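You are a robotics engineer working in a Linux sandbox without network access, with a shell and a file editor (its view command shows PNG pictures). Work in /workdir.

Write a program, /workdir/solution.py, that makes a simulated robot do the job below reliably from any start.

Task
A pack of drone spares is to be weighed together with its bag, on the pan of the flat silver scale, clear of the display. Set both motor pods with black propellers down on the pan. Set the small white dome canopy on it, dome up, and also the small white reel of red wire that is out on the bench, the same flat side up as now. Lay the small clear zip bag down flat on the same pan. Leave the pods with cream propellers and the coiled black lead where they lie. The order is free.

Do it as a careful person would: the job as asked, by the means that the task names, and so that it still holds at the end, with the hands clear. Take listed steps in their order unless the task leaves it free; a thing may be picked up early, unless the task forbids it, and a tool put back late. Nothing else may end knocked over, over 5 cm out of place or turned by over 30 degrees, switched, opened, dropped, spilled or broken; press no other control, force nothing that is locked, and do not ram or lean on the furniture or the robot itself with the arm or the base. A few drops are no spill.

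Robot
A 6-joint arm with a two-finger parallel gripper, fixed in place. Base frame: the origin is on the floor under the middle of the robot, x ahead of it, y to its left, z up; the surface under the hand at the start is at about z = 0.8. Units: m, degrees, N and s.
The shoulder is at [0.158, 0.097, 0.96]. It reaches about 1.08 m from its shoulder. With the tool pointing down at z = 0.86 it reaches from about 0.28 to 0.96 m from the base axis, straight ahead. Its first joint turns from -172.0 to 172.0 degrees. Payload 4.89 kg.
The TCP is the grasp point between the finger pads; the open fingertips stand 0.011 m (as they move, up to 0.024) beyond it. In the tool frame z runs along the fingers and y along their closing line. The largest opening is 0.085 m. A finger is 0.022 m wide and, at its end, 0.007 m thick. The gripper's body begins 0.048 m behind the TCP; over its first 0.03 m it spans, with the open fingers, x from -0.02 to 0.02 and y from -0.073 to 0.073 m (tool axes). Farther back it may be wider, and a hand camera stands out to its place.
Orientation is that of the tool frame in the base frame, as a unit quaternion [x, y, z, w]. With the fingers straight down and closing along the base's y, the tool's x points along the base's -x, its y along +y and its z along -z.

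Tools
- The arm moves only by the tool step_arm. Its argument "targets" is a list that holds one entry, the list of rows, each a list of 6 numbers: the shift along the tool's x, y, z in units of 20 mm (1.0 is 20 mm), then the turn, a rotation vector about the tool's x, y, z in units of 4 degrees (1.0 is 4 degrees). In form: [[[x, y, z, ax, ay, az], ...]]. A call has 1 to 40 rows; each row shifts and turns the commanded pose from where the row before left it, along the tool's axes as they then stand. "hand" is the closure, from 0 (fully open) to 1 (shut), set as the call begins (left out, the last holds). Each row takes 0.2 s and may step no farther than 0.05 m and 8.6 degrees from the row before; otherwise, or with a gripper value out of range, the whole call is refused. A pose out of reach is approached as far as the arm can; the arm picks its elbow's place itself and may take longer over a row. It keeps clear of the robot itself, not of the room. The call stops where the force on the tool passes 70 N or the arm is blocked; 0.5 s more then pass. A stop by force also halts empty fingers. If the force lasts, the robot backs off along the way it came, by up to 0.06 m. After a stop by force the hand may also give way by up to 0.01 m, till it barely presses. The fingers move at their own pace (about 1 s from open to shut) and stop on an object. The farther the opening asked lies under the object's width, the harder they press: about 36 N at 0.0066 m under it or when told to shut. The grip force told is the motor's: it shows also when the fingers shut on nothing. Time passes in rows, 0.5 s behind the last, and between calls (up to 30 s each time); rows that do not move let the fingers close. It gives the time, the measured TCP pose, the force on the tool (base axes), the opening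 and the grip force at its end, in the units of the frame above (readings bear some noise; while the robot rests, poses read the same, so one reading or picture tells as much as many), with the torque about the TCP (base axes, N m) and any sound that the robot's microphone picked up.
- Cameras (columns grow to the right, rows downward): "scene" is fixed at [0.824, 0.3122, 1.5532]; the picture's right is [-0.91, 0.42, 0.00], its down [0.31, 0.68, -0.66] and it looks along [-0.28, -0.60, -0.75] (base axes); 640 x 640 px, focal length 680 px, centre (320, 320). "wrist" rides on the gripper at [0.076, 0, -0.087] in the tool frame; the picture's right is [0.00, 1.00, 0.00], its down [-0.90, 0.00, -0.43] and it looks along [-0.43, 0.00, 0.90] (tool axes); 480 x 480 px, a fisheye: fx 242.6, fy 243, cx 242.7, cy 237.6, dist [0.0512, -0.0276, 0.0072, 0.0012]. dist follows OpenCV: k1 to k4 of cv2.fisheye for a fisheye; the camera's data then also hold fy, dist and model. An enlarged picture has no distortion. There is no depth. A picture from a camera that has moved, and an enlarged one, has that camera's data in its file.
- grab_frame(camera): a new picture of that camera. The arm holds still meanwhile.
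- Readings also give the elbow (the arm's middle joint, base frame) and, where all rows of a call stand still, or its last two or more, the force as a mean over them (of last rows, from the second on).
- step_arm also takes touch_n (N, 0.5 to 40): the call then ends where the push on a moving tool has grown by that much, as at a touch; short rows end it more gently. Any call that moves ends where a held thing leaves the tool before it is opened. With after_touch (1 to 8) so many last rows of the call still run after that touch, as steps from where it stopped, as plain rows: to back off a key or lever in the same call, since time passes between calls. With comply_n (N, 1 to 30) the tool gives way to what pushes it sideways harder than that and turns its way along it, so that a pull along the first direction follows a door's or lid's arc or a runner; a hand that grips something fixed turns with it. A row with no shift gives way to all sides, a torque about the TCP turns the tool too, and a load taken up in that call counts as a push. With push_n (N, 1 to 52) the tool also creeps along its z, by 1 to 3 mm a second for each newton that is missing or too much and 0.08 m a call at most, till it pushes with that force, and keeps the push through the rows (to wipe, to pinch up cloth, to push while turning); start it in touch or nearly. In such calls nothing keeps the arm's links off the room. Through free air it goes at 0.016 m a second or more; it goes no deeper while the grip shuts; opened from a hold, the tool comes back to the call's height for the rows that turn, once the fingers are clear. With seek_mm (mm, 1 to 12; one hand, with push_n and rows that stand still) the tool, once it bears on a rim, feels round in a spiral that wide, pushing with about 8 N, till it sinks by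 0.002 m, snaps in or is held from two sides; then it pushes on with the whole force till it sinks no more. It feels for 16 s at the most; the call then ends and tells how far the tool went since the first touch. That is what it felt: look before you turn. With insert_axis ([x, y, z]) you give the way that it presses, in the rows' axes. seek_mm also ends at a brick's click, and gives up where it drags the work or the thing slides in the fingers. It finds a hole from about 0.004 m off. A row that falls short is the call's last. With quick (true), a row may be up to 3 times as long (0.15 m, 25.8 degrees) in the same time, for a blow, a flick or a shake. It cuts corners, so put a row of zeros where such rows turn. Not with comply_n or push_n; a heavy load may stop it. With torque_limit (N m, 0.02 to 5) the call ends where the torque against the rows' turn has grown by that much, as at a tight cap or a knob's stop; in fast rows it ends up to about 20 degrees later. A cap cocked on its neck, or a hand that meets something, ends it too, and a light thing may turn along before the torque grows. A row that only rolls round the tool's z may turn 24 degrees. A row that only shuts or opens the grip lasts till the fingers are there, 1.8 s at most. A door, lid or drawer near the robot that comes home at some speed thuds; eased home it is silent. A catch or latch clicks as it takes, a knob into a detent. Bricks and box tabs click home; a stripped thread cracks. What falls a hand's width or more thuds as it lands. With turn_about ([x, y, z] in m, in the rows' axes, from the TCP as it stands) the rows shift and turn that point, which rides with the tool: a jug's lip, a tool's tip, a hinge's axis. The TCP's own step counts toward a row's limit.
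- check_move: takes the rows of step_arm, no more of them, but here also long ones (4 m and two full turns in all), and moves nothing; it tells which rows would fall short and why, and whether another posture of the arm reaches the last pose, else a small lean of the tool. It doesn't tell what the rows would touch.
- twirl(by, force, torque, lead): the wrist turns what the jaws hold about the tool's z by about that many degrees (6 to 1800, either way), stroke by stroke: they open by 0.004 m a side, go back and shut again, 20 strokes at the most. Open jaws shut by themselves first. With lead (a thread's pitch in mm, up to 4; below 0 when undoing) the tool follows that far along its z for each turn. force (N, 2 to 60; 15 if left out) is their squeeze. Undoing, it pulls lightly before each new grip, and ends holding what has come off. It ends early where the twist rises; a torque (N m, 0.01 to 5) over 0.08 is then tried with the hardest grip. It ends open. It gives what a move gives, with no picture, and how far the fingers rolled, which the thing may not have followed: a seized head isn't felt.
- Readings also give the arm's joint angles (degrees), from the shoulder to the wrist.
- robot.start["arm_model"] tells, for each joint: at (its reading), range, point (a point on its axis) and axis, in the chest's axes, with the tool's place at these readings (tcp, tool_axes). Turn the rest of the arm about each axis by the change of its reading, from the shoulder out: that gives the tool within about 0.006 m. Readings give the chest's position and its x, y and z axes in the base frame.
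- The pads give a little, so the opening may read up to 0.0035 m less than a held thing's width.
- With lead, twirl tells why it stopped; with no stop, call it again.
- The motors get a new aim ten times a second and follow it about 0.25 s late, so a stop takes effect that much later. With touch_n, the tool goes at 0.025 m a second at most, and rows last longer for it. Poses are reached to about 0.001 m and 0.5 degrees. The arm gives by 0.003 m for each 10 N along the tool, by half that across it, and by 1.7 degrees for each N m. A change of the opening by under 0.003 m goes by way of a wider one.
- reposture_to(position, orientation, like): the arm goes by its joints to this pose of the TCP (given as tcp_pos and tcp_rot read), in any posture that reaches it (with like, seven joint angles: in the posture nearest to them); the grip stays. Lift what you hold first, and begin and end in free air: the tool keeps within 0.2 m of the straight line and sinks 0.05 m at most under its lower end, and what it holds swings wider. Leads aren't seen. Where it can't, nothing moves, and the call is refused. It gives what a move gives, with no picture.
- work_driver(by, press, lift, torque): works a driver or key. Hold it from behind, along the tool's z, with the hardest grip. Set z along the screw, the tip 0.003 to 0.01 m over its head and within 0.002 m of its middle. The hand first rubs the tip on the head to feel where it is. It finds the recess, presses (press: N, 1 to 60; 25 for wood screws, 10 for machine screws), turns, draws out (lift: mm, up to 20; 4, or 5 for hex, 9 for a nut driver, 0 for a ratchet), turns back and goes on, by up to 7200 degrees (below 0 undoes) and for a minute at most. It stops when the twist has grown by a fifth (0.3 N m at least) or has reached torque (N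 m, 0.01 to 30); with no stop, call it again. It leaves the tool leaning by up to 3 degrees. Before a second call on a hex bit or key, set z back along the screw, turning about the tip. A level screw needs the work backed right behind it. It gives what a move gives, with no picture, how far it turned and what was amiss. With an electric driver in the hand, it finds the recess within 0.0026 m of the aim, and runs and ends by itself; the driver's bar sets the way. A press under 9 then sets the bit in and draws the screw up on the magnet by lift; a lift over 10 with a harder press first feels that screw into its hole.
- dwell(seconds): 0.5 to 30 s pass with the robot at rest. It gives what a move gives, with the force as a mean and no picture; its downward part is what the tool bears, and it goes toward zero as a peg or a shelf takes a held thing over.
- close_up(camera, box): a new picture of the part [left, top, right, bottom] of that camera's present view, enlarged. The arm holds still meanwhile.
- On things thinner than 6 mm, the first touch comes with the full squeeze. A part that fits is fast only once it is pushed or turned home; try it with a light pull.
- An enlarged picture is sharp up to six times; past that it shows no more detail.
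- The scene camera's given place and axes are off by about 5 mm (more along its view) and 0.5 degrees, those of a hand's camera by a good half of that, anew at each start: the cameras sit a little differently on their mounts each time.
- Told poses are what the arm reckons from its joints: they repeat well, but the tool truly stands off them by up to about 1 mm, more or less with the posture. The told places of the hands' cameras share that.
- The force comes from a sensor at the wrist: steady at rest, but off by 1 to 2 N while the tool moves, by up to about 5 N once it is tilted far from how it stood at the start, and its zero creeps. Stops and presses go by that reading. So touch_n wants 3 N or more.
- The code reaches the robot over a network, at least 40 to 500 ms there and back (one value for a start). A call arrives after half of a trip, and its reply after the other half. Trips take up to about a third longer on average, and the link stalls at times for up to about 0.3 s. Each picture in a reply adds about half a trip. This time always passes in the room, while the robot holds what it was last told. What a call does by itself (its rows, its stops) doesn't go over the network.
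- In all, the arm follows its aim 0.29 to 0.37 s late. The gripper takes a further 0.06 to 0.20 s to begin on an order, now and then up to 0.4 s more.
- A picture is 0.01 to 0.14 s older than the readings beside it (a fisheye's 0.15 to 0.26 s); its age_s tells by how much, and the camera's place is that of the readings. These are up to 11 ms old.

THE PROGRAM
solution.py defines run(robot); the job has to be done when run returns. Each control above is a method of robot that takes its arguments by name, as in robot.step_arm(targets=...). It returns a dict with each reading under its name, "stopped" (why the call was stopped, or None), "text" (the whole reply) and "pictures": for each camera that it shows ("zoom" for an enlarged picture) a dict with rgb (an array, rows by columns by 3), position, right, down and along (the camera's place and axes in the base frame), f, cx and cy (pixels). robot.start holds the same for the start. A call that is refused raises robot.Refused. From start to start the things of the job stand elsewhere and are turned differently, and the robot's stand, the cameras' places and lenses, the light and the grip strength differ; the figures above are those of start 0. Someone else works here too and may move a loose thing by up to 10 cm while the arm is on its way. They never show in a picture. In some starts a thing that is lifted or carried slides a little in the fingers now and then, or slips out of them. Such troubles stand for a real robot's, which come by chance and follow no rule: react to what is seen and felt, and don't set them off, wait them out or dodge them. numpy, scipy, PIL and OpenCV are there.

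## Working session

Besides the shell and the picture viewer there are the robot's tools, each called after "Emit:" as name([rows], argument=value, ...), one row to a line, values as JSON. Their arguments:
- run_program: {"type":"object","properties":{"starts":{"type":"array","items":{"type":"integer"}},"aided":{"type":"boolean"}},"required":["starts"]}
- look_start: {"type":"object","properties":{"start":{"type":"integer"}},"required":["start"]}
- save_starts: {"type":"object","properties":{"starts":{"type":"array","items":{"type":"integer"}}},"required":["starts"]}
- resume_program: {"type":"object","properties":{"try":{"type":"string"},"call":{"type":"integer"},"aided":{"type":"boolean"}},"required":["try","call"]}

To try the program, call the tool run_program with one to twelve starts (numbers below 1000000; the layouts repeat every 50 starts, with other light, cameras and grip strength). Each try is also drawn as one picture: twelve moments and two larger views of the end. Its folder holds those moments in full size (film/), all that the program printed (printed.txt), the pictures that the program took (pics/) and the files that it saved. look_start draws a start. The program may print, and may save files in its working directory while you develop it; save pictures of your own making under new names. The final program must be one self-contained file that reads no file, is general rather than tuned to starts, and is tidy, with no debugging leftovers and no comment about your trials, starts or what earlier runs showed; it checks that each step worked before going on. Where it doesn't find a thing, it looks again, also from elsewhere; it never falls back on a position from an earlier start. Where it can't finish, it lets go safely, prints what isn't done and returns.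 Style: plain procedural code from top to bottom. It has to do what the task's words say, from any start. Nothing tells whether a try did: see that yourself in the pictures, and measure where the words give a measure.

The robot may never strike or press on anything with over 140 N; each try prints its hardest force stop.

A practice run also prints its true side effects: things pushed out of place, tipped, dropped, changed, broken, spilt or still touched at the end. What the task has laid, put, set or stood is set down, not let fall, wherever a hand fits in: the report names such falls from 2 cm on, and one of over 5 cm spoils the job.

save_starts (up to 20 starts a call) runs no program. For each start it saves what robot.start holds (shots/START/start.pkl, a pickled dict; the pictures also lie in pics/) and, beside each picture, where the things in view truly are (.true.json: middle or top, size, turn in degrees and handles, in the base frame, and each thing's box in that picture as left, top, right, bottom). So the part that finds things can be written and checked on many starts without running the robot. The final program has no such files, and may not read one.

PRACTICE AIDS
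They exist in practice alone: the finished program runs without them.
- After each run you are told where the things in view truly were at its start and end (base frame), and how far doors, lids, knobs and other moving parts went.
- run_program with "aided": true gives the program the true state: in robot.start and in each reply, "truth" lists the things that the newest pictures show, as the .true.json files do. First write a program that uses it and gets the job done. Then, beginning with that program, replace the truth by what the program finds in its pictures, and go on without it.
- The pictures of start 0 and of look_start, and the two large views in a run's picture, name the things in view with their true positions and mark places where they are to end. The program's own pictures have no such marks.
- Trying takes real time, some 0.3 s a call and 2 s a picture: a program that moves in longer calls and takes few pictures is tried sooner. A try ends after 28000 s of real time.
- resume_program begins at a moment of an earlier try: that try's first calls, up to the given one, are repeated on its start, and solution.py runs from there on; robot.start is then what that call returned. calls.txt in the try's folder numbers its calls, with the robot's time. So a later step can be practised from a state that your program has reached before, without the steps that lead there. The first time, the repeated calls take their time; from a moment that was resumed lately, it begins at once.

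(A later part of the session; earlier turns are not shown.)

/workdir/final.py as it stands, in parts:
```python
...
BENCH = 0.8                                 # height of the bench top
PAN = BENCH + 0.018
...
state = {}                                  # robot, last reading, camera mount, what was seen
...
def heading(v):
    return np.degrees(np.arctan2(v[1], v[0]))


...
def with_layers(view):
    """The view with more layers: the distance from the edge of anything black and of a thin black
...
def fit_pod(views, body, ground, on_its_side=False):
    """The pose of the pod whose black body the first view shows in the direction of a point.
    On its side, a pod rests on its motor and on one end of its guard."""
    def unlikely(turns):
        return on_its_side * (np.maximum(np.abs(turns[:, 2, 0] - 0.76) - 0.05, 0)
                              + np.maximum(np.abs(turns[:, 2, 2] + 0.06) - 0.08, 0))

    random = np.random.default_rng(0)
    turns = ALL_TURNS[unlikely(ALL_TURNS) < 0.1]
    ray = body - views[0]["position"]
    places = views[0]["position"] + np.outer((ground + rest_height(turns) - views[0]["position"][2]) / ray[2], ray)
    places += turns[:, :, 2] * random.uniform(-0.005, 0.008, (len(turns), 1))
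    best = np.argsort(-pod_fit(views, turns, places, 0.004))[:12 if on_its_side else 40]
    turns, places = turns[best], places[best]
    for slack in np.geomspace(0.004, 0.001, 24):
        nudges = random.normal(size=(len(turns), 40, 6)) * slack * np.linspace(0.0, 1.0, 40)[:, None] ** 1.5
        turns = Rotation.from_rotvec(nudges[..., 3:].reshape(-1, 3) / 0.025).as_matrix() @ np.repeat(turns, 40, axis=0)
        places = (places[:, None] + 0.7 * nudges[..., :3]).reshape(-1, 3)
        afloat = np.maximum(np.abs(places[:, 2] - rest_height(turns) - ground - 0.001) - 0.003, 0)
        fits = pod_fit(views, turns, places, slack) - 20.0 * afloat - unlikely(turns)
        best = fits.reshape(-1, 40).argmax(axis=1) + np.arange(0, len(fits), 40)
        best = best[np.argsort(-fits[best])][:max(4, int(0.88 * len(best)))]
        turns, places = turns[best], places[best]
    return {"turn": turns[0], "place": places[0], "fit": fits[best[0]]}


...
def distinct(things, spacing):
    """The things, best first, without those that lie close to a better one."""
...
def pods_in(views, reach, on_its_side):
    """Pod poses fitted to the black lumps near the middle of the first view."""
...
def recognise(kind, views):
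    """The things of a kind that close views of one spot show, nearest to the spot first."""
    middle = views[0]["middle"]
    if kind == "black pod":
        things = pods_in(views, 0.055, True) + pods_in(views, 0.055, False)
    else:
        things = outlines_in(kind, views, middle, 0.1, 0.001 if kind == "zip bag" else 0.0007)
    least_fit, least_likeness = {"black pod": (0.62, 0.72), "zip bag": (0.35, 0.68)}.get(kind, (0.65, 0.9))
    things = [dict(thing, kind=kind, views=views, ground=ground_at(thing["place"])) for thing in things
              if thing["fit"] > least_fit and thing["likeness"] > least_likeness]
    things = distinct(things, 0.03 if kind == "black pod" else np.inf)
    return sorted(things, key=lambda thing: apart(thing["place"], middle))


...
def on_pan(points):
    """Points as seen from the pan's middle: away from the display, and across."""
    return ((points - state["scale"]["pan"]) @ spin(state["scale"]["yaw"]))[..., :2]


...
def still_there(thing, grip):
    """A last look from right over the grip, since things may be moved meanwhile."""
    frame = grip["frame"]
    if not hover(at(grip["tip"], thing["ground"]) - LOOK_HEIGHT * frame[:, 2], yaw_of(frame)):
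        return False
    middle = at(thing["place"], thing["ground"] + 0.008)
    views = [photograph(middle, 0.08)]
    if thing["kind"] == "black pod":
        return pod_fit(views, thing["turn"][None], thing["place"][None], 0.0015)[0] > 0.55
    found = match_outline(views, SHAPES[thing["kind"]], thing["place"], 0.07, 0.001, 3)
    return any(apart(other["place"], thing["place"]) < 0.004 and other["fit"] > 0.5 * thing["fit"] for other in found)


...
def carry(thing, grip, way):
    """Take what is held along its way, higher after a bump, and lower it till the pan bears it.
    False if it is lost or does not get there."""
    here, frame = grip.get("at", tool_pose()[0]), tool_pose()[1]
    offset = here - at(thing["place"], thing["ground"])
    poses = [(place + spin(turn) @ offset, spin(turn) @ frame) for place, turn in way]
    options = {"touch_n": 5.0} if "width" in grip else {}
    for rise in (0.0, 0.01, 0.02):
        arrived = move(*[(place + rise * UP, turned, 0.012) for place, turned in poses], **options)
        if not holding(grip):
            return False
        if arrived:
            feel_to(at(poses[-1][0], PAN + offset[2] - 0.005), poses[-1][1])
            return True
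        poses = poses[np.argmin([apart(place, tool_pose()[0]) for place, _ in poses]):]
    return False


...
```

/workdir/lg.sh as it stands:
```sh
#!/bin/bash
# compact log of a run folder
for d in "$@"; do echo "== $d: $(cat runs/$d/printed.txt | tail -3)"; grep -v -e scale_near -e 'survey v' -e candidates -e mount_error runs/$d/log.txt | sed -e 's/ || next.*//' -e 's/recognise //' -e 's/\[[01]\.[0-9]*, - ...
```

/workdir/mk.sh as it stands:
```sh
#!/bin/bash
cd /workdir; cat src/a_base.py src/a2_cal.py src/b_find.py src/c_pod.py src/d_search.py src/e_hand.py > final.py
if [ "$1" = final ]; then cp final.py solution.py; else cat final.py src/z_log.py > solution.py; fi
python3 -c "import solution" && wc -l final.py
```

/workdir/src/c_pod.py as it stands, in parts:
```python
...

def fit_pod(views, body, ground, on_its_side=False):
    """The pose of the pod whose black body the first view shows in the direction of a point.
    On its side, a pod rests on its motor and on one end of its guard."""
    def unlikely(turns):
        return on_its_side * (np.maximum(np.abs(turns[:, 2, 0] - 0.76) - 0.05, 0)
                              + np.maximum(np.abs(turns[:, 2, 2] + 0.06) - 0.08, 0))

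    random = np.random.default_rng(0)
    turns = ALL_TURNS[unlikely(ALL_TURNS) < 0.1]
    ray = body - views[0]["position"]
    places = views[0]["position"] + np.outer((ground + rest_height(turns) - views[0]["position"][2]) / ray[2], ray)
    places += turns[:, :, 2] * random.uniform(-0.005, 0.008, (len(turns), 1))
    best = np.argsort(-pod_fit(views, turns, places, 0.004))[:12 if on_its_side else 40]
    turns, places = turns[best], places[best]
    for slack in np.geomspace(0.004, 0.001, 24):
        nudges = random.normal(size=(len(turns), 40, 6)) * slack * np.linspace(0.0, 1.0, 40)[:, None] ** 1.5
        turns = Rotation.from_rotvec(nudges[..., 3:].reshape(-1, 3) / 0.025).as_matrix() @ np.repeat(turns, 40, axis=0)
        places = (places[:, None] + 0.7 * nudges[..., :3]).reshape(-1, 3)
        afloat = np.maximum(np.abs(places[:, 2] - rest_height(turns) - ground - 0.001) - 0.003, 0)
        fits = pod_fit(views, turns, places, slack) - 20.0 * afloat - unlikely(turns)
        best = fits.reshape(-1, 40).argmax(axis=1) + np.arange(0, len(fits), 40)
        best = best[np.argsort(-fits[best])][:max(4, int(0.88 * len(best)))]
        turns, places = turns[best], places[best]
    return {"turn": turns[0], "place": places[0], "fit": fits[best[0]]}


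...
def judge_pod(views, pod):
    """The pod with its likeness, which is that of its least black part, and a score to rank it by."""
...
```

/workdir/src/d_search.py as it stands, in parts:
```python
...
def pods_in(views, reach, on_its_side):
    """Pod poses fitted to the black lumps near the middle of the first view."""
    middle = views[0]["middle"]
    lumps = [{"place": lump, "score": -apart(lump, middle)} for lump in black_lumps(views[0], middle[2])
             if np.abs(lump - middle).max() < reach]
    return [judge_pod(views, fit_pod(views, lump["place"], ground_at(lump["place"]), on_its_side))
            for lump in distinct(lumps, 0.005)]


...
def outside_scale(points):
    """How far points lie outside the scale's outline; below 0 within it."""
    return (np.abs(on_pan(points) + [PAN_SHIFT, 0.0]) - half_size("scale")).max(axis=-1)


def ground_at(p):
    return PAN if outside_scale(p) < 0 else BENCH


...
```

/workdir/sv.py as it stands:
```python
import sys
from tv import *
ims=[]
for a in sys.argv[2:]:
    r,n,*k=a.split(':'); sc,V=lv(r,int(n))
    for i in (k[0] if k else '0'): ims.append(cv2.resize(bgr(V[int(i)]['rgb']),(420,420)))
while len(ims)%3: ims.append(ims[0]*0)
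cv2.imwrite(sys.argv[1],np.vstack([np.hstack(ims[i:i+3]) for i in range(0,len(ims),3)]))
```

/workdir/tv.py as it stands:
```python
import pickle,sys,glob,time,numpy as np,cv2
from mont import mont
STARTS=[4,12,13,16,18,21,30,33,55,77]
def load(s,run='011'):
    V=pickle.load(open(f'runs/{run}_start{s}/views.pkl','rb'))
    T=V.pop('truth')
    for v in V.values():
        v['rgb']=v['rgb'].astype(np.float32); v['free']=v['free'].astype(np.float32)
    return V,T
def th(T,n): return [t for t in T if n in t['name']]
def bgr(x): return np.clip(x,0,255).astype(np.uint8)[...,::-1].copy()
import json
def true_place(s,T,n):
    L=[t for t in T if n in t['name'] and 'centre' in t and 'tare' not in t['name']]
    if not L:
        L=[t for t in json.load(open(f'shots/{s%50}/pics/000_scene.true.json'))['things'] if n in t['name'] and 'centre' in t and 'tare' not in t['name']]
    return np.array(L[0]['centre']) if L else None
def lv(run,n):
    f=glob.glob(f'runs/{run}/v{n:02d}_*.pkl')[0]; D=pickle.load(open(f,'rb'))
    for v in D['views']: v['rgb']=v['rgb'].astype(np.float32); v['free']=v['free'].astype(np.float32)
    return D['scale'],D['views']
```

```bash
cd /workdir && ./lg.sh $(ls runs | grep ^019) | cut -c1-330
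```

```text
== 019_start50: Not done, not seen in place on the pan: black pod

[ 51.1] v02 black pod: fit 0.71 like 0.93 pan [273, 176] hd -96 up [0.79, -0.61, -0.11] /  yaw -6 lean 7 turn 96 / nf -0.7 / close_on gap 0.0033 grip 24
DROP at 0.00 / transfer black ant [0.865, -0.044, 0.817] 95 ; black ant [0.789, 0.016, 0.821] 91
[ 81.0] v03 black pod: 
[ 94.9] v04 black pod: fit 0.68 like 0.93 pan [206, 226] hd 20 up [0.75, -0.66, -0.01] /  yaw -70 lean 1 turn -20 / nf -1.2 / close_on gap 0.0033 grip 24 / f 3.8 / carry gap 0.0029 grip 25 / transfer black ant [0.865, -0.044, 0.817] 95 ; black ant [0.623, -0.25, 0.839] 95
[136.1] v05 black pod: fit 0.75 like 0.93 pan [43, -38] hd -1 up [0.77, -0.63, -0.07]
[150.6] v06 black pod: 
[181.1] v08 black pod: 
[190.3] v09 black pod: fit 0.77 like 0.97 pan [42, -38] hd 0 up [0.77, -0.64, -0.07]
[226.6] v11 black pod: 
[234.1] v12 black pod: 
[272.7] v14 black pod: 
[281.1] v15 black pod: 
[290.1] v16 black pod: 
[308.1] v17 black pod: fit 0.75 like 0.93 pan [43, -38] hd -1 up [0.77, -0.64, -0.07]
[317.6] v18 black pod: 
[351.4] v20 black pod: 
[360.1] v21 black pod: 
[399.4] v23 black pod: 
[408.1] v24 black pod: 
[449.0] v26 black pod: 
[457.2] v27 black pod: 
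== 019_start51: All five things are on the pan.

[ 45.2] v02 black pod: fit 0.83 like 0.97 pan [272, 177] hd -96 up [0.78, -0.62, -0.11] /  yaw -6 lean 8 turn 96 / nf 0.6 / close_on gap 0.0032 grip 18
DROP at 0.49 / transfer black ant [0.852, -0.19, 0.818] 102 ; black ant [0.889, -0.034, 0.821] 91
[ 74.7] v03 black pod: fit 0.82 like 0.97 pan [166, 55] hd -24 up [0.79, 0.57, -0.23] /  yaw 66 lean 13 turn 24 / nf -0.5 / close_on gap 0.0029 grip 18 / f 4.5 / carry gap 0.0029 grip 18 / transfer black ant [0.722, -0.278, 0.835] 95 ; black ant [0.889, -0.034, 0.821] 91
[109.8] v04 black pod: fit 0.86 like 1.00 pan [41, -37] hd 0 up [0.77, 0.63, -0.09]
[122.6] v05 black pod: fit 0.83 like 0.98 pan [206, 226] hd 18 up [0.75, -0.67, -0.03] /  yaw -72 lean 2 turn -18 / nf -0.5 / close_on gap 0.0032 grip 18
DROP at 0.55 / transfer black ant [0.722, -0.278, 0.835] 95 ; black ant [0.805, -0.128, 0.821] 95
[152.9] v06 black pod: fit 0.80 like 0.93 pan [130, 134] hd -22 up [0.77, -0.63, -0.09] /  yaw 68 lean 5 turn 22 / nf 1.1 / close_on gap 0.0032 grip 17 / f 3.8 / carry gap 0.0032 grip 18 / transfer black ant [0.722, -0.278, 0.835] 95 ; black ant [0.721, -0.222, 0.839] 95
[187.9] v07 black pod: fit 0.81 like 0.96 pan [40, 39] hd -0 up [0.78, -0.62, -0.1]
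[200.2] v08 black pod: fit 0.87 like 1.00 pan [43, -37] hd 1 up [0.77, 0.63, -0.06]
[205.4] v09 black pod: fit 0.82 like 0.96 pan [41, 40] hd -1 up [0.78, -0.63, -0.08]
== 019_start52: All five things are on the pan.

[ 54.2] v02 black pod: fit 0.78 like 0.97 pan [273, 175] hd -98 up [0.77, -0.63, -0.09] /  yaw -8 lean 6 turn 98 / nf -1.4 / close_on gap 0.0031 grip 31
DROP at 0.22 / transfer black ant [0.829, -0.173, 0.818] 95 ; black ant [0.839, -0.084, 0.821] 91
[ 85.3] v03 black pod: fit 0.71 like 0.91 pan [210, 125] hd -125 up [0.78, -0.62, -0.1] /  yaw -35 lean 6 turn 125 / nf -1.4 / close_on gap 0.0031 grip 32 / f 7.2 / carry gap 0.0027 grip 32 / transfer black ant [0.675, -0.346, 0.836] 95 ; black ant [0.839, -0.084, 0.821] 91
[126.6] v04 black pod: fit 0.78 like 0.93 pan [44, -38] hd -0 up [0.76, -0.64, -0.09]
[142.5] v05 black pod: fit 0.79 like 0.94 pan [205, 227] hd 18 up [0.75, -0.66, -0.02] /  yaw -72 lean 1 turn -18 / nf -1.2 / close_on gap 0.0031 grip 32
DROP at 0.56 / transfer black ant [0.675, -0.346, 0.836] 95 ; black ant [0.754, -0.162, 0.821] 95
[178.5] v06 black pod: fit 0.80 like 1.00 pan [125, 126] hd 5 up [0.77, 0.63, -0.09] /  yaw -85 lean 5 turn -5 / nf -1.2 / close_on gap 0.0027 grip 32 / f 4.1 / carry gap 0.0031 grip 32 / transfer black ant [0.675, -0.346, 0.836] 95 ; black ant [0.671, -0.248, 0.839] 95
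[220.1] v07 black pod: fit 0.80 like 1.00 pan [40, 41] hd 0 up [0.77, 0.63, -0.09]
[235.1] v08 black pod: fit 0.77 like 0.97 pan [44, -38] hd -0 up [0.77, -0.63, -0.08]
[242.0] v09 black pod: fit 0.78 like 1.00 pan [39, 41] hd 1 up [0.77, 0.64, -0.08]
== 019_start53: All five things are on the pan.

[ 57.0] v02 black pod: fit 0.79 like 1.00 pan [202, 230] hd 18 up [0.74, -0.67, -0.03] /  yaw -72 lean 2 turn -18 / nf -1.1 / close_on gap 0.0030 grip 38
DROP at 0.94 / transfer black ant [0.842, -0.026, 0.818] 95 ; black ant [0.663, -0.202, 0.832] 102
[ 98.0] v03 black pod: 
[113.0] v04 black pod: 
[121.7] v05 black pod: 
[159.9] v07 black pod: fit 0.83 like 0.97 pan [271, 179] hd -98 up [0.8, -0.59, -0.09] /  yaw -8 lean 5 turn 97 / nf -0.5 / close_on gap 0.0030 grip 38 / f 8.0 / carry gap 0.0027 grip 38 / transfer black ant [0.624, -0.249, 0.835] 82 ; black ant [0.661, -0.207, 0.838] 90
[203.7] v08 black pod: fit 0.77 like 0.91 pan [47, -37] hd -4 up [0.63, -0.76, 0.15]
[222.5] v09 black pod: 
[257.8] v11 black pod: fit 0.83 like 0.97 pan [84, -19] hd 7 up [0.71, 0.71, 0.02] | fit 0.80 like 0.96 pan [47, -37] hd -4 up [0.62, -0.77, 0.14] /  yaw -83 lean 1 turn -7 / nf 1.5 / close_on gap 0.0030 grip 38
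DROP at 0.26 / transfer black ant [0.625, -0.252, 0.836] 95 ; black ant [0.662, -0.178, 0.835] 95
[292.6] v12 black pod: fit 0.68 like 0.77 pan [79, 8] hd -4 up [0.6, 0.8, -0.04] | fit 0.82 like 1.00 pan [46, -43] hd 2 up [0.78, -0.62, -0.08] / still_there False yaw 86 lean 2 turn 3 / transfer black ant [0.625, -0.252, 0.836] 95 ; black ant [0.662, -0.178, 0.835] 95
[309.4] v13 black pod: fit 0.68 like 0.93 pan [81, 9] hd -3 up [0.59, 0.8, -0.05] /  yaw 87 lean 3 turn 2 / nf 0.6 / close_on gap 0.0030 grip 38 / f 13.4 / carry gap 0.0030 grip 38 / transfer black ant [0.625, -0.252, 0.836] 95 ; black ant [0.624, -0.146, 0.839] 95
[351.4] v14 black pod: fit 0.81 like 0.97 pan [42, 44] hd -1 up [0.78, 0.62, -0.09]
[369.7] v15 black pod: fit 0.81 like 1.00 pan [45, -44] hd 2 up [0.77, -0.64, -0.09]
[377.7] v16 black pod: fit 0.81 like 1.00 pan [42, 43] hd -1 up [0.78, 0.63, -0.08]
== 019_start56: All five things are on the pan.

[ 50.1] v02 black pod: fit 0.81 like 0.93 pan [273, 177] hd -95 up [0.77, -0.63, -0.11] /  yaw -5 lean 7 turn 95 / nf -0.6 / close_on gap 0.0032 grip 20 / step  heard: thud
DROP at 0.14 / transfer black ant [0.91, -0.059, 0.82] 66 ; black ant [0.889, 0.016, 0.821] 91
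[ 80.3] v03 black pod: fit 0.67 like 0.84 pan [245, 143] hd -83 up [0.48, -0.78, 0.41] /  yaw 7 lean 24 turn 83 / nf -0.7 / close_on gap 0.0032 grip 20 / f 2.1 / carry gap 0.0032 grip 19 / transfer black ant [0.72, -0.249, 0.836] 95 ; black ant [0.889, 0.016, 0.821] 91
[120.5] v04 black pod: fit 0.84 like 0.97 pan [39, -41] hd -3 up [0.77, -0.63, -0.09]
[135.6] v05 black pod: fit 0.82 like 1.00 pan [205, 227] hd 19 up [0.75, -0.67, -0.03] /  yaw -71 lean 2 turn -19 / nf 0.8 / close_on gap 0.0032 grip 19
DROP at 0.72 / transfer black ant [0.72, -0.249, 0.836] 95 ; black ant [0.775, -0.094, 0.821] 95
[171.0] v06 black pod: fit 0.86 like 1.00 pan [97, 95] hd 10 up [0.78, 0.62, -0.09] /  yaw -80 lean 5 turn -10 / nf 1.0 / close_on gap 0.0032 grip 19 / f 4.2 / carry gap 0.0032 grip 19 / transfer black ant [0.72, -0.249, 0.836] 95 ; black ant [0.721, -0.148, 0.839] 95
[209.3] v07 black pod: fit 0.84 like 1.00 pan [39, 41] hd 0 up [0.78, 0.62, -0.09]
[223.4] v08 black pod: fit 0.82 like 0.97 pan [39, -41] hd -4 up [0.78, -0.62, -0.07]
[229.9] v09 black pod: fit 0.82 like 1.00 pan [39, 42] hd -1 up [0.77, 0.62, -0.1]
== 019_start57: All five things are on the pan.

[ 45.0] v02 black pod: fit 0.80 like 0.96 pan [273, 177] hd -97 up [0.79, -0.6, -0.1] /  yaw -7 lean 6 turn 97 / nf -0.2 / close_on gap 0.0027 grip 37
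DROP at 0.26 / transfer black ant [0.825, -0.101, 0.818] 95 ; black ant [0.839, 0.016, 0.821] 91
[ 73.5] v03 black pod: fit 0.77 like 0.91 pan [207, 103] hd -85 up [0.74, -0.67, 0.03] /  yaw 5 lean 2 turn 85 / nf -0.8 / close_on gap 0.0031 grip 36 / f 7.4 / carry gap 0.0031 grip 38 / transfer black ant [0.671, -0.249, 0.836] 95 ; black ant [0.839, 0.016, 0.821] 91
[109.2] v04 black pod: fit 0.81 like 0.97 pan [41, -40] hd 1 up [0.78, -0.62, -0.09]
[123.0] v05 black pod: fit 0.81 like 0.96 pan [206, 226] hd 19 up [0.75, -0.66, -0.04] /  yaw -71 lean 2 turn -19 / nf -0.9 / close_on gap 0.0031 grip 37
DROP at 0.75 / transfer black ant [0.671, -0.249, 0.836] 95 ; black ant [0.72, -0.092, 0.821] 95
[156.4] v06 black pod: fit 0.85 like 0.97 pan [87, 98] hd -12 up [0.77, 0.63, -0.11] /  yaw 78 lean 6 turn 12 / nf -0.9 / close_on gap 0.0027 grip 37 / f 4.0 / carry gap 0.0031 grip 37 / transfer black ant [0.671, -0.249, 0.836] 95 ; black ant [0.672, -0.148, 0.839] 95
[193.3] v07 black pod: fit 0.81 like 1.00 pan [42, 41] hd 0 up [0.78, 0.63, -0.08]
[206.5] v08 black pod: fit 0.81 like 0.97 pan [40, -41] hd 1 up [0.78, -0.62, -0.09]
[212.2] v09 black pod: fit 0.81 like 1.00 pan [40, 41] hd 0 up [0.77, 0.63, -0.1]
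```

```bash
cd /workdir && grep -h 'v03\|v08\|v11\|v14' runs/019_start50/log.txt | cut -c1-250; grep -h 'v03\|v04\|v05' runs/019_start53/log.txt | cut -c1-250; python3 sv.py v/a.png 019_start50:3:012 019_start53:3:012
```

```text
[ 81.0] recognise v03 black pod:  || next [0.8564, -0.0395, 0.8072] fit 0.61 like 0.70 pan [278, 159] hd -97 up [0.74, 0.66, -0.1]
[181.1] recognise v08 black pod:  || next [0.6795, -0.0337, 0.8116] fit 0.53 like 0.53 pan [101, 166] hd 71 up [0.83, -0.34, 0.44]
[226.6] recognise v11 black pod:  || next [0.859, -0.0391, 0.805] fit 0.59 like 0.78 pan [281, 160] hd -99 up [0.78, 0.62, -0.09]
[272.7] recognise v14 black pod:  || next [0.8561, -0.0407, 0.806] fit 0.58 like 0.87 pan [278, 159] hd -95 up [0.75, 0.66, -0.04]
[ 98.0] recognise v03 black pod:  || next [0.6877, -0.1998, 0.8058] fit 0.49 like 0.70 pan [109, 1] hd -150 up [0.81, 0.58, -0.1]
[113.0] recognise v04 black pod:  || next [0.6693, -0.2219, 0.8068] fit 0.59 like 0.56 pan [91, -21] hd 128 up [0.82, -0.51, 0.27]
[121.7] recognise v05 black pod:  || next [0.6615, -0.218, 0.8243] fit 0.54 like 0.73 pan [83, -17] hd 101 up [0.64, -0.73, 0.24]
```

View /workdir/v/a.png

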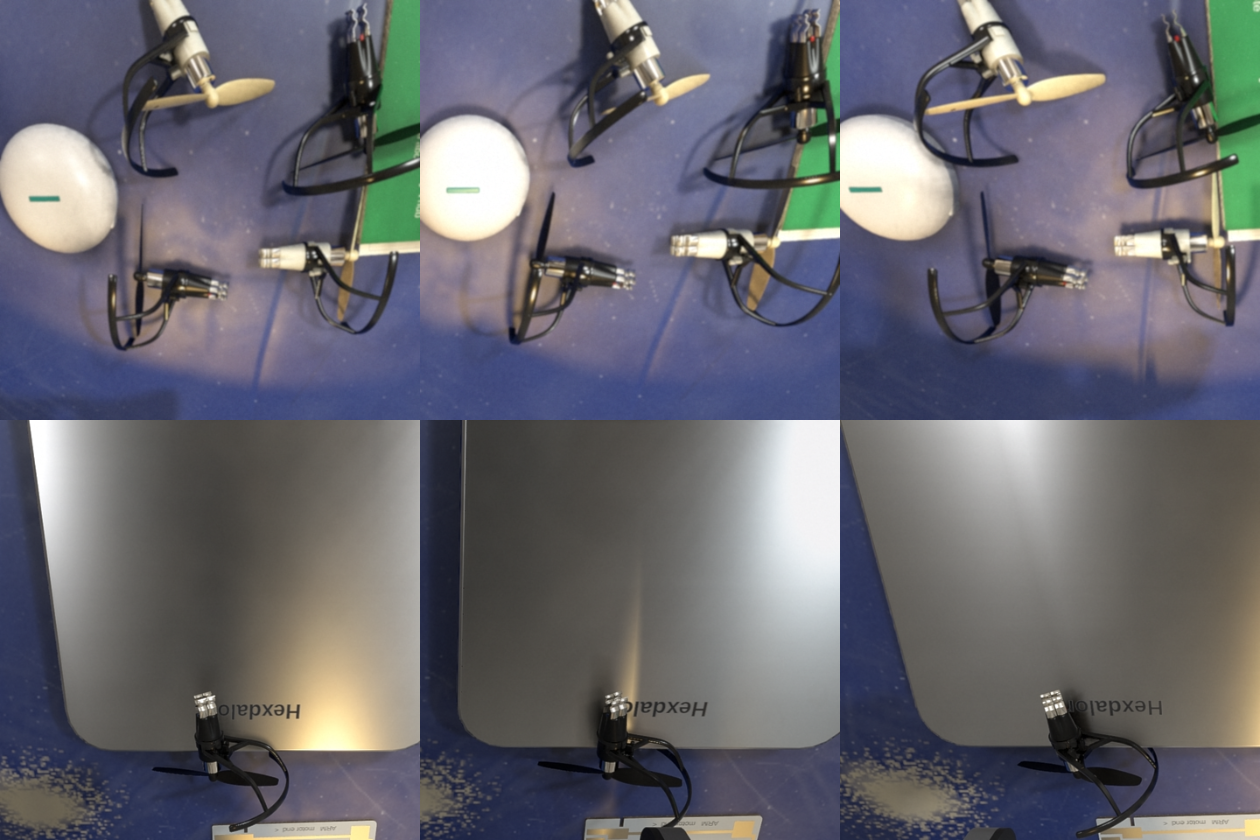

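```bash
cd /workdir && cat > t21.py <<'EOF'
import re,glob,numpy as np
acc=[];rej=[]
for f in sorted(glob.glob('runs/01[4-9]*/log.txt')+glob.glob('runs/02*/log.txt')):
    for l in open(f):
        if 'recognise' in l and 'black pod' in l:
            a,b=l.split('||'); tag=f.split('/')[1]+':'+re.search(r'v(\d+)',l).group(1)
            for part,L in ((a,acc),(b,rej)):
                for m in re.finditer(r'fit ([\d.]+) like ([\d.]+) pan \[(-?\d+), (-?\d+)\] hd (-?\d+) up (\[.*?\])',part): L.append((float(m[1]),float(m[2]),int(m[3]),int(m[4]),m[5],m[6],tag))
print(len(acc),len(rej))
print('lowest accepted'); [print(x) for x in sorted(acc)[:8]]; [print(x) for x in sorted(acc,key=lambda x:x[1])[:5]]
print('best rejected'); [print(x) for x in sorted(rej,key=lambda x:-x[0]-x[1])[:24]]
EOF
python3 t21.py
```

```text
179 130
lowest accepted
(0.67, 0.84, 245, 143, '-83', '[0.48, -0.78, 0.41]', '019_start56:03')
(0.67, 0.93, 40, -38, '2', '[0.77, -0.63, -0.14]', '015_start13:15')
(0.68, 0.77, 79, 8, '-4', '[0.6, 0.8, -0.04]', '019_start53:12')
(0.68, 0.93, 81, 9, '-3', '[0.59, 0.8, -0.05]', '019_start53:13')
(0.68, 0.93, 206, 226, '20', '[0.75, -0.66, -0.01]', '019_start50:04')
(0.69, 0.91, 206, 228, '16', '[0.77, -0.64, 0.02]', '015_start13:08')
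(0.7, 0.96, 42, 40, '-0', '[0.78, -0.62, -0.08]', '017_start18:15')
(0.7, 0.97, 42, 41, '-0', '[0.76, -0.65, -0.09]', '018_start13:18')
(0.68, 0.77, 79, 8, '-4', '[0.6, 0.8, -0.04]', '019_start53:12')
(0.67, 0.84, 245, 143, '-83', '[0.48, -0.78, 0.41]', '019_start56:03')
(0.79, 0.87, 269, 183, '-99', '[0.79, -0.61, -0.09]', '017_start30:18')
(0.72, 0.87, 272, 177, '-96', '[0.78, -0.62, -0.09]', '017_start5:15')
(0.73, 0.87, 272, 177, '-96', '[0.79, -0.6, -0.11]', '018_start13:10')
best rejected
(0.59, 0.87, 278, 160, '-96', '[0.75, 0.66, -0.08]', '019_start50:27')
(0.58, 0.87, 278, 159, '-95', '[0.75, 0.66, -0.04]', '019_start50:14')
(0.6, 0.8, 276, 159, '-94', '[0.73, 0.68, -0.04]', '019_start50:23')
(0.67, 0.71, 44, -43, '5', '[0.74, -0.66, -0.12]', '019_start53:13')
(0.68, 0.69, 207, 227, '14', '[0.85, -0.53, 0.05]', '015_start5:16')
(0.59, 0.78, 281, 160, '-99', '[0.78, 0.62, -0.09]', '019_start50:11')
(0.56, 0.8, 278, 161, '-97', '[0.76, 0.65, -0.09]', '019_start50:18')
(0.56, 0.8, 278, 160, '-96', '[0.75, 0.66, -0.07]', '019_start50:21')
(0.62, 0.7, 208, 225, '12', '[0.96, -0.29, 0.03]', '018_start11:13')
(0.61, 0.7, 278, 159, '-97', '[0.74, 0.66, -0.1]', '019_start50:03')
(0.56, 0.73, 262, 168, '-92', '[-0.92, -0.16, -0.37]', '019_start56:02')
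(0.55, 0.73, 261, 170, '-90', '[-0.92, -0.17, -0.35]', '017_start8:13')
(0.61, 0.67, 208, 222, '11', '[0.99, -0.1, 0.03]', '018_start30:17')
(0.54, 0.73, 83, -17, '101', '[0.64, -0.73, 0.24]', '019_start53:05')
(0.64, 0.6, 130, 166, '-127', '[-0.13, 0.16, -0.98]', '019_start51:06')
(0.53, 0.7, 113, 87, '147', '[0.75, -0.65, -0.05]', '019_start56:06')
(0.51, 0.71, 233, 158, '74', '[0.29, -0.87, 0.41]', '017_start9:10')
(0.52, 0.7, 224, 216, '156', '[0.75, -0.66, -0.04]', '018_start11:15')
(0.52, 0.69, 224, 217, '156', '[0.78, -0.62, -0.01]', '015_start1:12')
(0.5, 0.71, 234, 157, '74', '[0.4, -0.82, 0.42]', '017_start5:15')
(0.54, 0.67, 138, 115, '139', '[0.75, -0.66, -0.08]', '019_start52:06')
(0.53, 0.67, 221, 222, '155', '[0.75, -0.66, 0.02]', '017_start8:15')
(0.53, 0.67, 81, -22, '-160', '[0.87, 0.48, 0.09]', '019_start53:08')
(0.51, 0.69, 223, 217, '155', '[0.77, -0.63, 0.0]', '015_start3:12')
```

```bash
cd /workdir && python3 - <<'EOF'
def edit(p,*pairs):
    s=open(p).read()
    for a,b in pairs:
        assert s.count(a)==1,(s.count(a),a); s=s.replace(a,b)
    open(p,'w').write(s)
edit('src/d_search.py',('"black pod": (0.62, 0.72)','"black pod": (0.55, 0.76)'))
edit('src/e_hand.py',('0.0015)[0] > 0.55','0.0015)[0] > 0.75 * thing["fit"]'),('PAN + offset[2] - 0.005','PAN + offset[2] - 0.02'))
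edit('src/c_pod.py',('''    random = np.random.default_rng(0)
''','''    random = np.random.default_rng(0)
    leeway = 0.003 if on_its_side or len(views) == 1 else 0.018       # it may lean on something
'''),('- ground - 0.001) - 0.003, 0)','- ground - 0.001) - leeway, 0)'))
EOF
./mk.sh; cat > t22.py <<'EOF'
from tv import *
import final as F
from final import *
for a in sys.argv[1:]:
    r,n=a.split(':'); sc,V=lv(r,int(n)); state['scale']=sc; V=[with_layers(v) for v in V]
    T=distinct(pods_in(V,.055,True)+pods_in(V,.055,False),.012)
    print(a,' | '.join('%s%.2f %.2f %s z%d hd%d %s'%('*' if t['fit']>.55 and t['likeness']>.76 else '',t['fit'],t['likeness'],np.round(on_pan(t['place'])*1000).astype(int).tolist(),(t['place'][2]-.8)*1000,heading(t['turn'][:,2]),t['turn'][2].round(1).tolist()) for t in T[:3]))
EOF
python3 t22.py 019_start53:3 019_start53:4 019_start53:5 019_start53:9 019_start53:12 019_start50:3 019_start50:11 019_start50:8 019_start56:3 019_start56:2 019_start56:6 019_start51:6 017_start8:13 017_start9:10 018_start11:15 017_start18:12 019_start52:6 015_start1:12
```

```text
1082 final.py
019_start53:3 0.58 0.60 [79, -16] z38 hd99 [-0.0, -0.5, -0.9] | 0.49 0.70 [109, 1] z5 hd-150 [0.8, 0.6, -0.1] | 0.51 0.54 [89, -25] z23 hd128 [0.7, -0.7, 0.0]
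019_start53:4 0.59 0.69 [91, -22] z6 hd127 [0.8, -0.6, 0.3] | 0.57 0.65 [77, -12] z43 hd-3 [-1.0, 0.2, 0.1] | 0.52 0.53 [100, -4] z31 hd-80 [-0.9, -0.3, -0.2]
019_start53:5 0.58 0.68 [72, -14] z43 hd89 [-0.1, -0.5, -0.9] | 0.58 0.52 [89, -14] z38 hd-16 [-0.9, 0.3, -0.1] | 0.44 0.40 [108, -14] z8 hd107 [0.7, 0.7, 0.0]
019_start53:9 0.66 0.67 [127, 188] z7 hd-79 [0.4, 0.3, -0.9] | 0.53 0.58 [102, 169] z11 hd23 [0.4, -0.7, -0.6] | 0.61 0.60 [113, 186] z0 hd42 [0.2, -0.9, 0.3]
019_start53:12 *0.82 1.00 [81, 9] z25 hd-2 [0.6, 0.8, -0.1] | *0.82 1.00 [45, -43] z24 hd2 [0.8, -0.6, -0.1] | 0.49 0.60 [99, -9] z7 hd124 [0.7, -0.7, -0.0]
019_start50:3 0.61 0.70 [279, 160] z6 hd-96 [0.7, 0.7, -0.1] | 0.51 0.58 [207, 221] z25 hd12 [-0.9, -0.2, 0.3] | 0.59 0.06 [268, 216] z5 hd90 [0.8, -0.6, -0.1]
019_start50:11 *0.59 0.77 [279, 158] z2 hd-93 [0.7, 0.7, -0.0] | 0.37 0.56 [295, 134] z6 hd170 [0.8, -0.6, -0.1] | 0.44 0.51 [271, 134] z43 hd-109 [-0.3, 0.2, -0.9]
019_start50:8 0.62 0.36 [134, 186] z14 hd-105 [0.2, 0.3, -0.9] | 0.57 0.67 [114, 184] z2 hd43 [-0.1, -0.9, 0.4] | 0.53 0.53 [104, 166] z7 hd26 [0.5, -0.7, -0.5]
019_start56:3 *0.67 0.84 [245, 143] z13 hd-82 [0.5, -0.8, 0.4] | 0.53 0.58 [221, 151] z14 hd7 [-0.0, -0.9, 0.4] | 0.49 0.53 [244, 126] z8 hd-164 [0.7, -0.7, -0.0]
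019_start56:2 *0.81 0.93 [273, 177] z7 hd-95 [0.8, -0.6, -0.1] | 0.56 0.73 [262, 168] z39 hd-91 [-0.9, -0.2, -0.4] | 0.73 0.08 [266, 216] z6 hd89 [0.8, -0.6, -0.1]
019_start56:6 *0.87 1.00 [97, 95] z5 hd10 [0.8, 0.6, -0.1] | 0.53 0.70 [113, 87] z5 hd147 [0.8, -0.7, -0.1]
019_start51:6 *0.81 0.96 [129, 133] z6 hd-21 [0.8, -0.6, -0.1] | 0.63 0.75 [141, 156] z20 hd163 [-0.0, -0.3, -1.0] | 0.65 0.65 [131, 167] z27 hd-123 [-0.1, 0.2, -1.0]
017_start8:13 *0.82 0.97 [272, 177] z6 hd-97 [0.8, -0.6, -0.1] | 0.55 0.73 [261, 170] z40 hd-90 [-0.9, -0.2, -0.3] | 0.49 0.58 [209, 220] z30 hd20 [-1.0, -0.1, -0.2]
017_start9:10 *0.78 0.96 [272, 178] z6 hd-97 [0.8, -0.6, -0.1] | 0.50 0.56 [218, 226] z16 hd-150 [-0.3, 0.1, -1.0] | 0.51 0.71 [233, 158] z9 hd73 [0.3, -0.9, 0.4]
018_start11:15 *0.80 0.96 [204, 227] z7 hd18 [0.8, -0.7, -0.0] | 0.61 0.67 [223, 219] z-2 hd152 [0.6, -0.8, 0.0] | 0.53 0.47 [240, 218] z34 hd-171 [-0.4, -0.8, -0.4]
017_start18:12 0.60 0.70 [126, 187] z9 hd-75 [0.4, 0.3, -0.9] | 0.53 0.47 [103, 160] z0 hd37 [0.7, -0.8, 0.0] | 0.46 0.42 [108, 181] z5 hd50 [0.7, -0.7, 0.0]
019_start52:6 *0.81 1.00 [124, 126] z6 hd3 [0.8, 0.6, -0.1] | 0.54 0.67 [138, 115] z7 hd139 [0.7, -0.7, -0.1] | 0.66 0.62 [144, 143] z1 hd102 [0.5, 0.8, 0.3]
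015_start1:12 *0.78 0.98 [205, 227] z6 hd18 [0.7, -0.7, -0.0] | 0.52 0.69 [224, 217] z5 hd156 [0.8, -0.6, -0.0]
```

```bash
cd /workdir && cat > ed.py <<'EOF'
def edit(p,*pairs):
    s=open(p).read()
    for a,b in pairs:
        assert s.count(a)==1,(s.count(a),a); s=s.replace(a,b)
    open(p,'w').write(s)
EOF
python3 - <<'EOF'
from ed import edit
edit('src/c_pod.py',('''    leeway = 0.003 if on_its_side or len(views) == 1 else 0.018       # it may lean on something
''',''),('- ground - 0.001) - leeway, 0)','- ground - 0.001) - 0.003, 0)'),
('''    On its side, a pod rests on its motor and on one end of its guard."""
    def unlikely(turns):
        return on_its_side * (np.maximum(np.abs(turns[:, 2, 0] - 0.76) - 0.05, 0)
                              + np.maximum(np.abs(turns[:, 2, 2] + 0.06) - 0.08, 0))
''','''    On its side, a pod rests on its motor and on one end of its guard; any other pose has to fit better."""
    def unlikely(turns):
        off = np.maximum(np.abs(turns[:, 2, ::2] - [0.76, -0.06]) - [0.05, 0.08], 0).sum(axis=1)
        return off if on_its_side else np.minimum(off, 0.06)
'''),('def fit_pod(views, body, ground, on_its_side=False)','def fit_pod(views, body, ground, on_its_side)'))
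edit('src/d_search.py',('''    """Pod poses fitted to the black lumps near the middle of the first view."""''','''    """Pod poses fitted to the black lumps near the middle of the first view.
    One at the scale's edge may reach down to the bench."""'''),
('''    return [judge_pod(views, fit_pod(views, lump["place"], ground_at(lump["place"]), on_its_side))
            for lump in distinct(lumps, 0.005)]''','''    return [judge_pod(views, fit_pod(views, lump["place"], ground, on_its_side))
            for lump in distinct(lumps, 0.005) for ground in (BENCH, PAN)
            if ground == ground_at(lump["place"]) or -0.03 < outside_scale(lump["place"]) < 0]'''))
EOF
./mk.sh; python3 t22.py 019_start53:3 019_start53:4 019_start53:5 019_start53:9 019_start53:12 019_start50:3 019_start50:11 019_start50:14 019_start50:8 019_start56:3 019_start51:6 017_start18:12 019_start52:6 | cut -c1-150
```

```text
1083 final.py
019_start53:3 *0.63 0.78 [86, -19] z23 hd11 [0.3, 0.9, -0.2] | 0.49 0.70 [109, 1] z5 hd-150 [0.8, 0.6, -0.1]
019_start53:4 *0.68 0.99 [82, -17] z27 hd3 [0.4, 0.9, -0.2] | 0.55 0.60 [93, -26] z9 hd119 [0.8, -0.6, -0.0] | 0.43 0.62 [105, -7] z6 hd150 [0.8, 0.5,
019_start53:5 *0.70 0.98 [85, -18] z24 hd8 [0.4, 0.9, -0.2] | 0.44 0.40 [108, -14] z8 hd107 [0.7, 0.7, 0.0] | 0.43 0.44 [112, 4] z10 hd170 [0.7, 0.7, 
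019_start53:9 0.44 0.53 [123, 181] z23 hd-6 [0.1, -0.1, -1.0] | 0.47 0.44 [100, 163] z5 hd33 [0.7, -0.7, -0.0] | 0.49 0.01 [111, 191] z5 hd-67 [0.7, 0
019_start53:12 *0.82 1.00 [46, -43] z24 hd2 [0.8, -0.6, -0.1] | *0.67 0.93 [83, 9] z22 hd-1 [0.5, 0.9, -0.1] | 0.49 0.60 [99, -9] z7 hd124 [0.7, -0.7,
019_start50:3 0.61 0.70 [278, 159] z7 hd-96 [0.7, 0.7, -0.1] | 0.50 0.67 [206, 223] z23 hd12 [-0.9, -0.3, 0.3] | 0.59 0.06 [268, 216] z5 hd90 [0.8, -0
019_start50:11 *0.58 0.78 [277, 159] z5 hd-94 [0.8, 0.7, -0.1] | 0.37 0.56 [295, 134] z6 hd170 [0.8, -0.6, -0.1] | 0.38 0.47 [273, 135] z40 hd-100 [-0
019_start50:14 *0.56 0.87 [278, 159] z7 hd-96 [0.8, 0.7, -0.1] | 0.29 0.38 [208, 148] z40 hd-107 [-0.8, -0.0, -0.6] | 0.21 0.21 [210, 133] z9 hd67 [0.
019_start50:8 0.42 0.51 [117, 185] z6 hd21 [0.6, -0.7, 0.3] | 0.45 0.47 [102, 161] z4 hd35 [0.7, -0.7, 0.0] | 0.42 0.31 [130, 185] z23 hd-105 [0.2, 0.
019_start56:3 *0.60 0.84 [246, 142] z12 hd-84 [0.5, -0.8, 0.4] | 0.49 0.53 [244, 126] z8 hd-164 [0.7, -0.7, -0.0] | 0.43 0.43 [217, 149] z8 hd-81 [0.7
019_start51:6 *0.80 0.93 [130, 134] z6 hd-22 [0.8, -0.6, -0.1] | 0.58 0.67 [129, 165] z28 hd-130 [-0.1, 0.1, -1.0] | 0.54 0.25 [155, 153] z5 hd179 [0.
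017_start18:12 0.48 0.44 [101, 161] z5 hd35 [0.7, -0.7, 0.0] | 0.47 0.44 [108, 179] z5 hd54 [0.7, -0.7, 0.0] | 0.46 0.29 [130, 184] z23 hd-105 [0.1, 0
019_start52:6 *0.80 0.98 [124, 126] z7 hd4 [0.8, 0.6, -0.1] | 0.54 0.67 [138, 115] z7 hd139 [0.7, -0.7, -0.1] | 0.57 0.62 [143, 143] z6 hd101 [0.5, 0.
```

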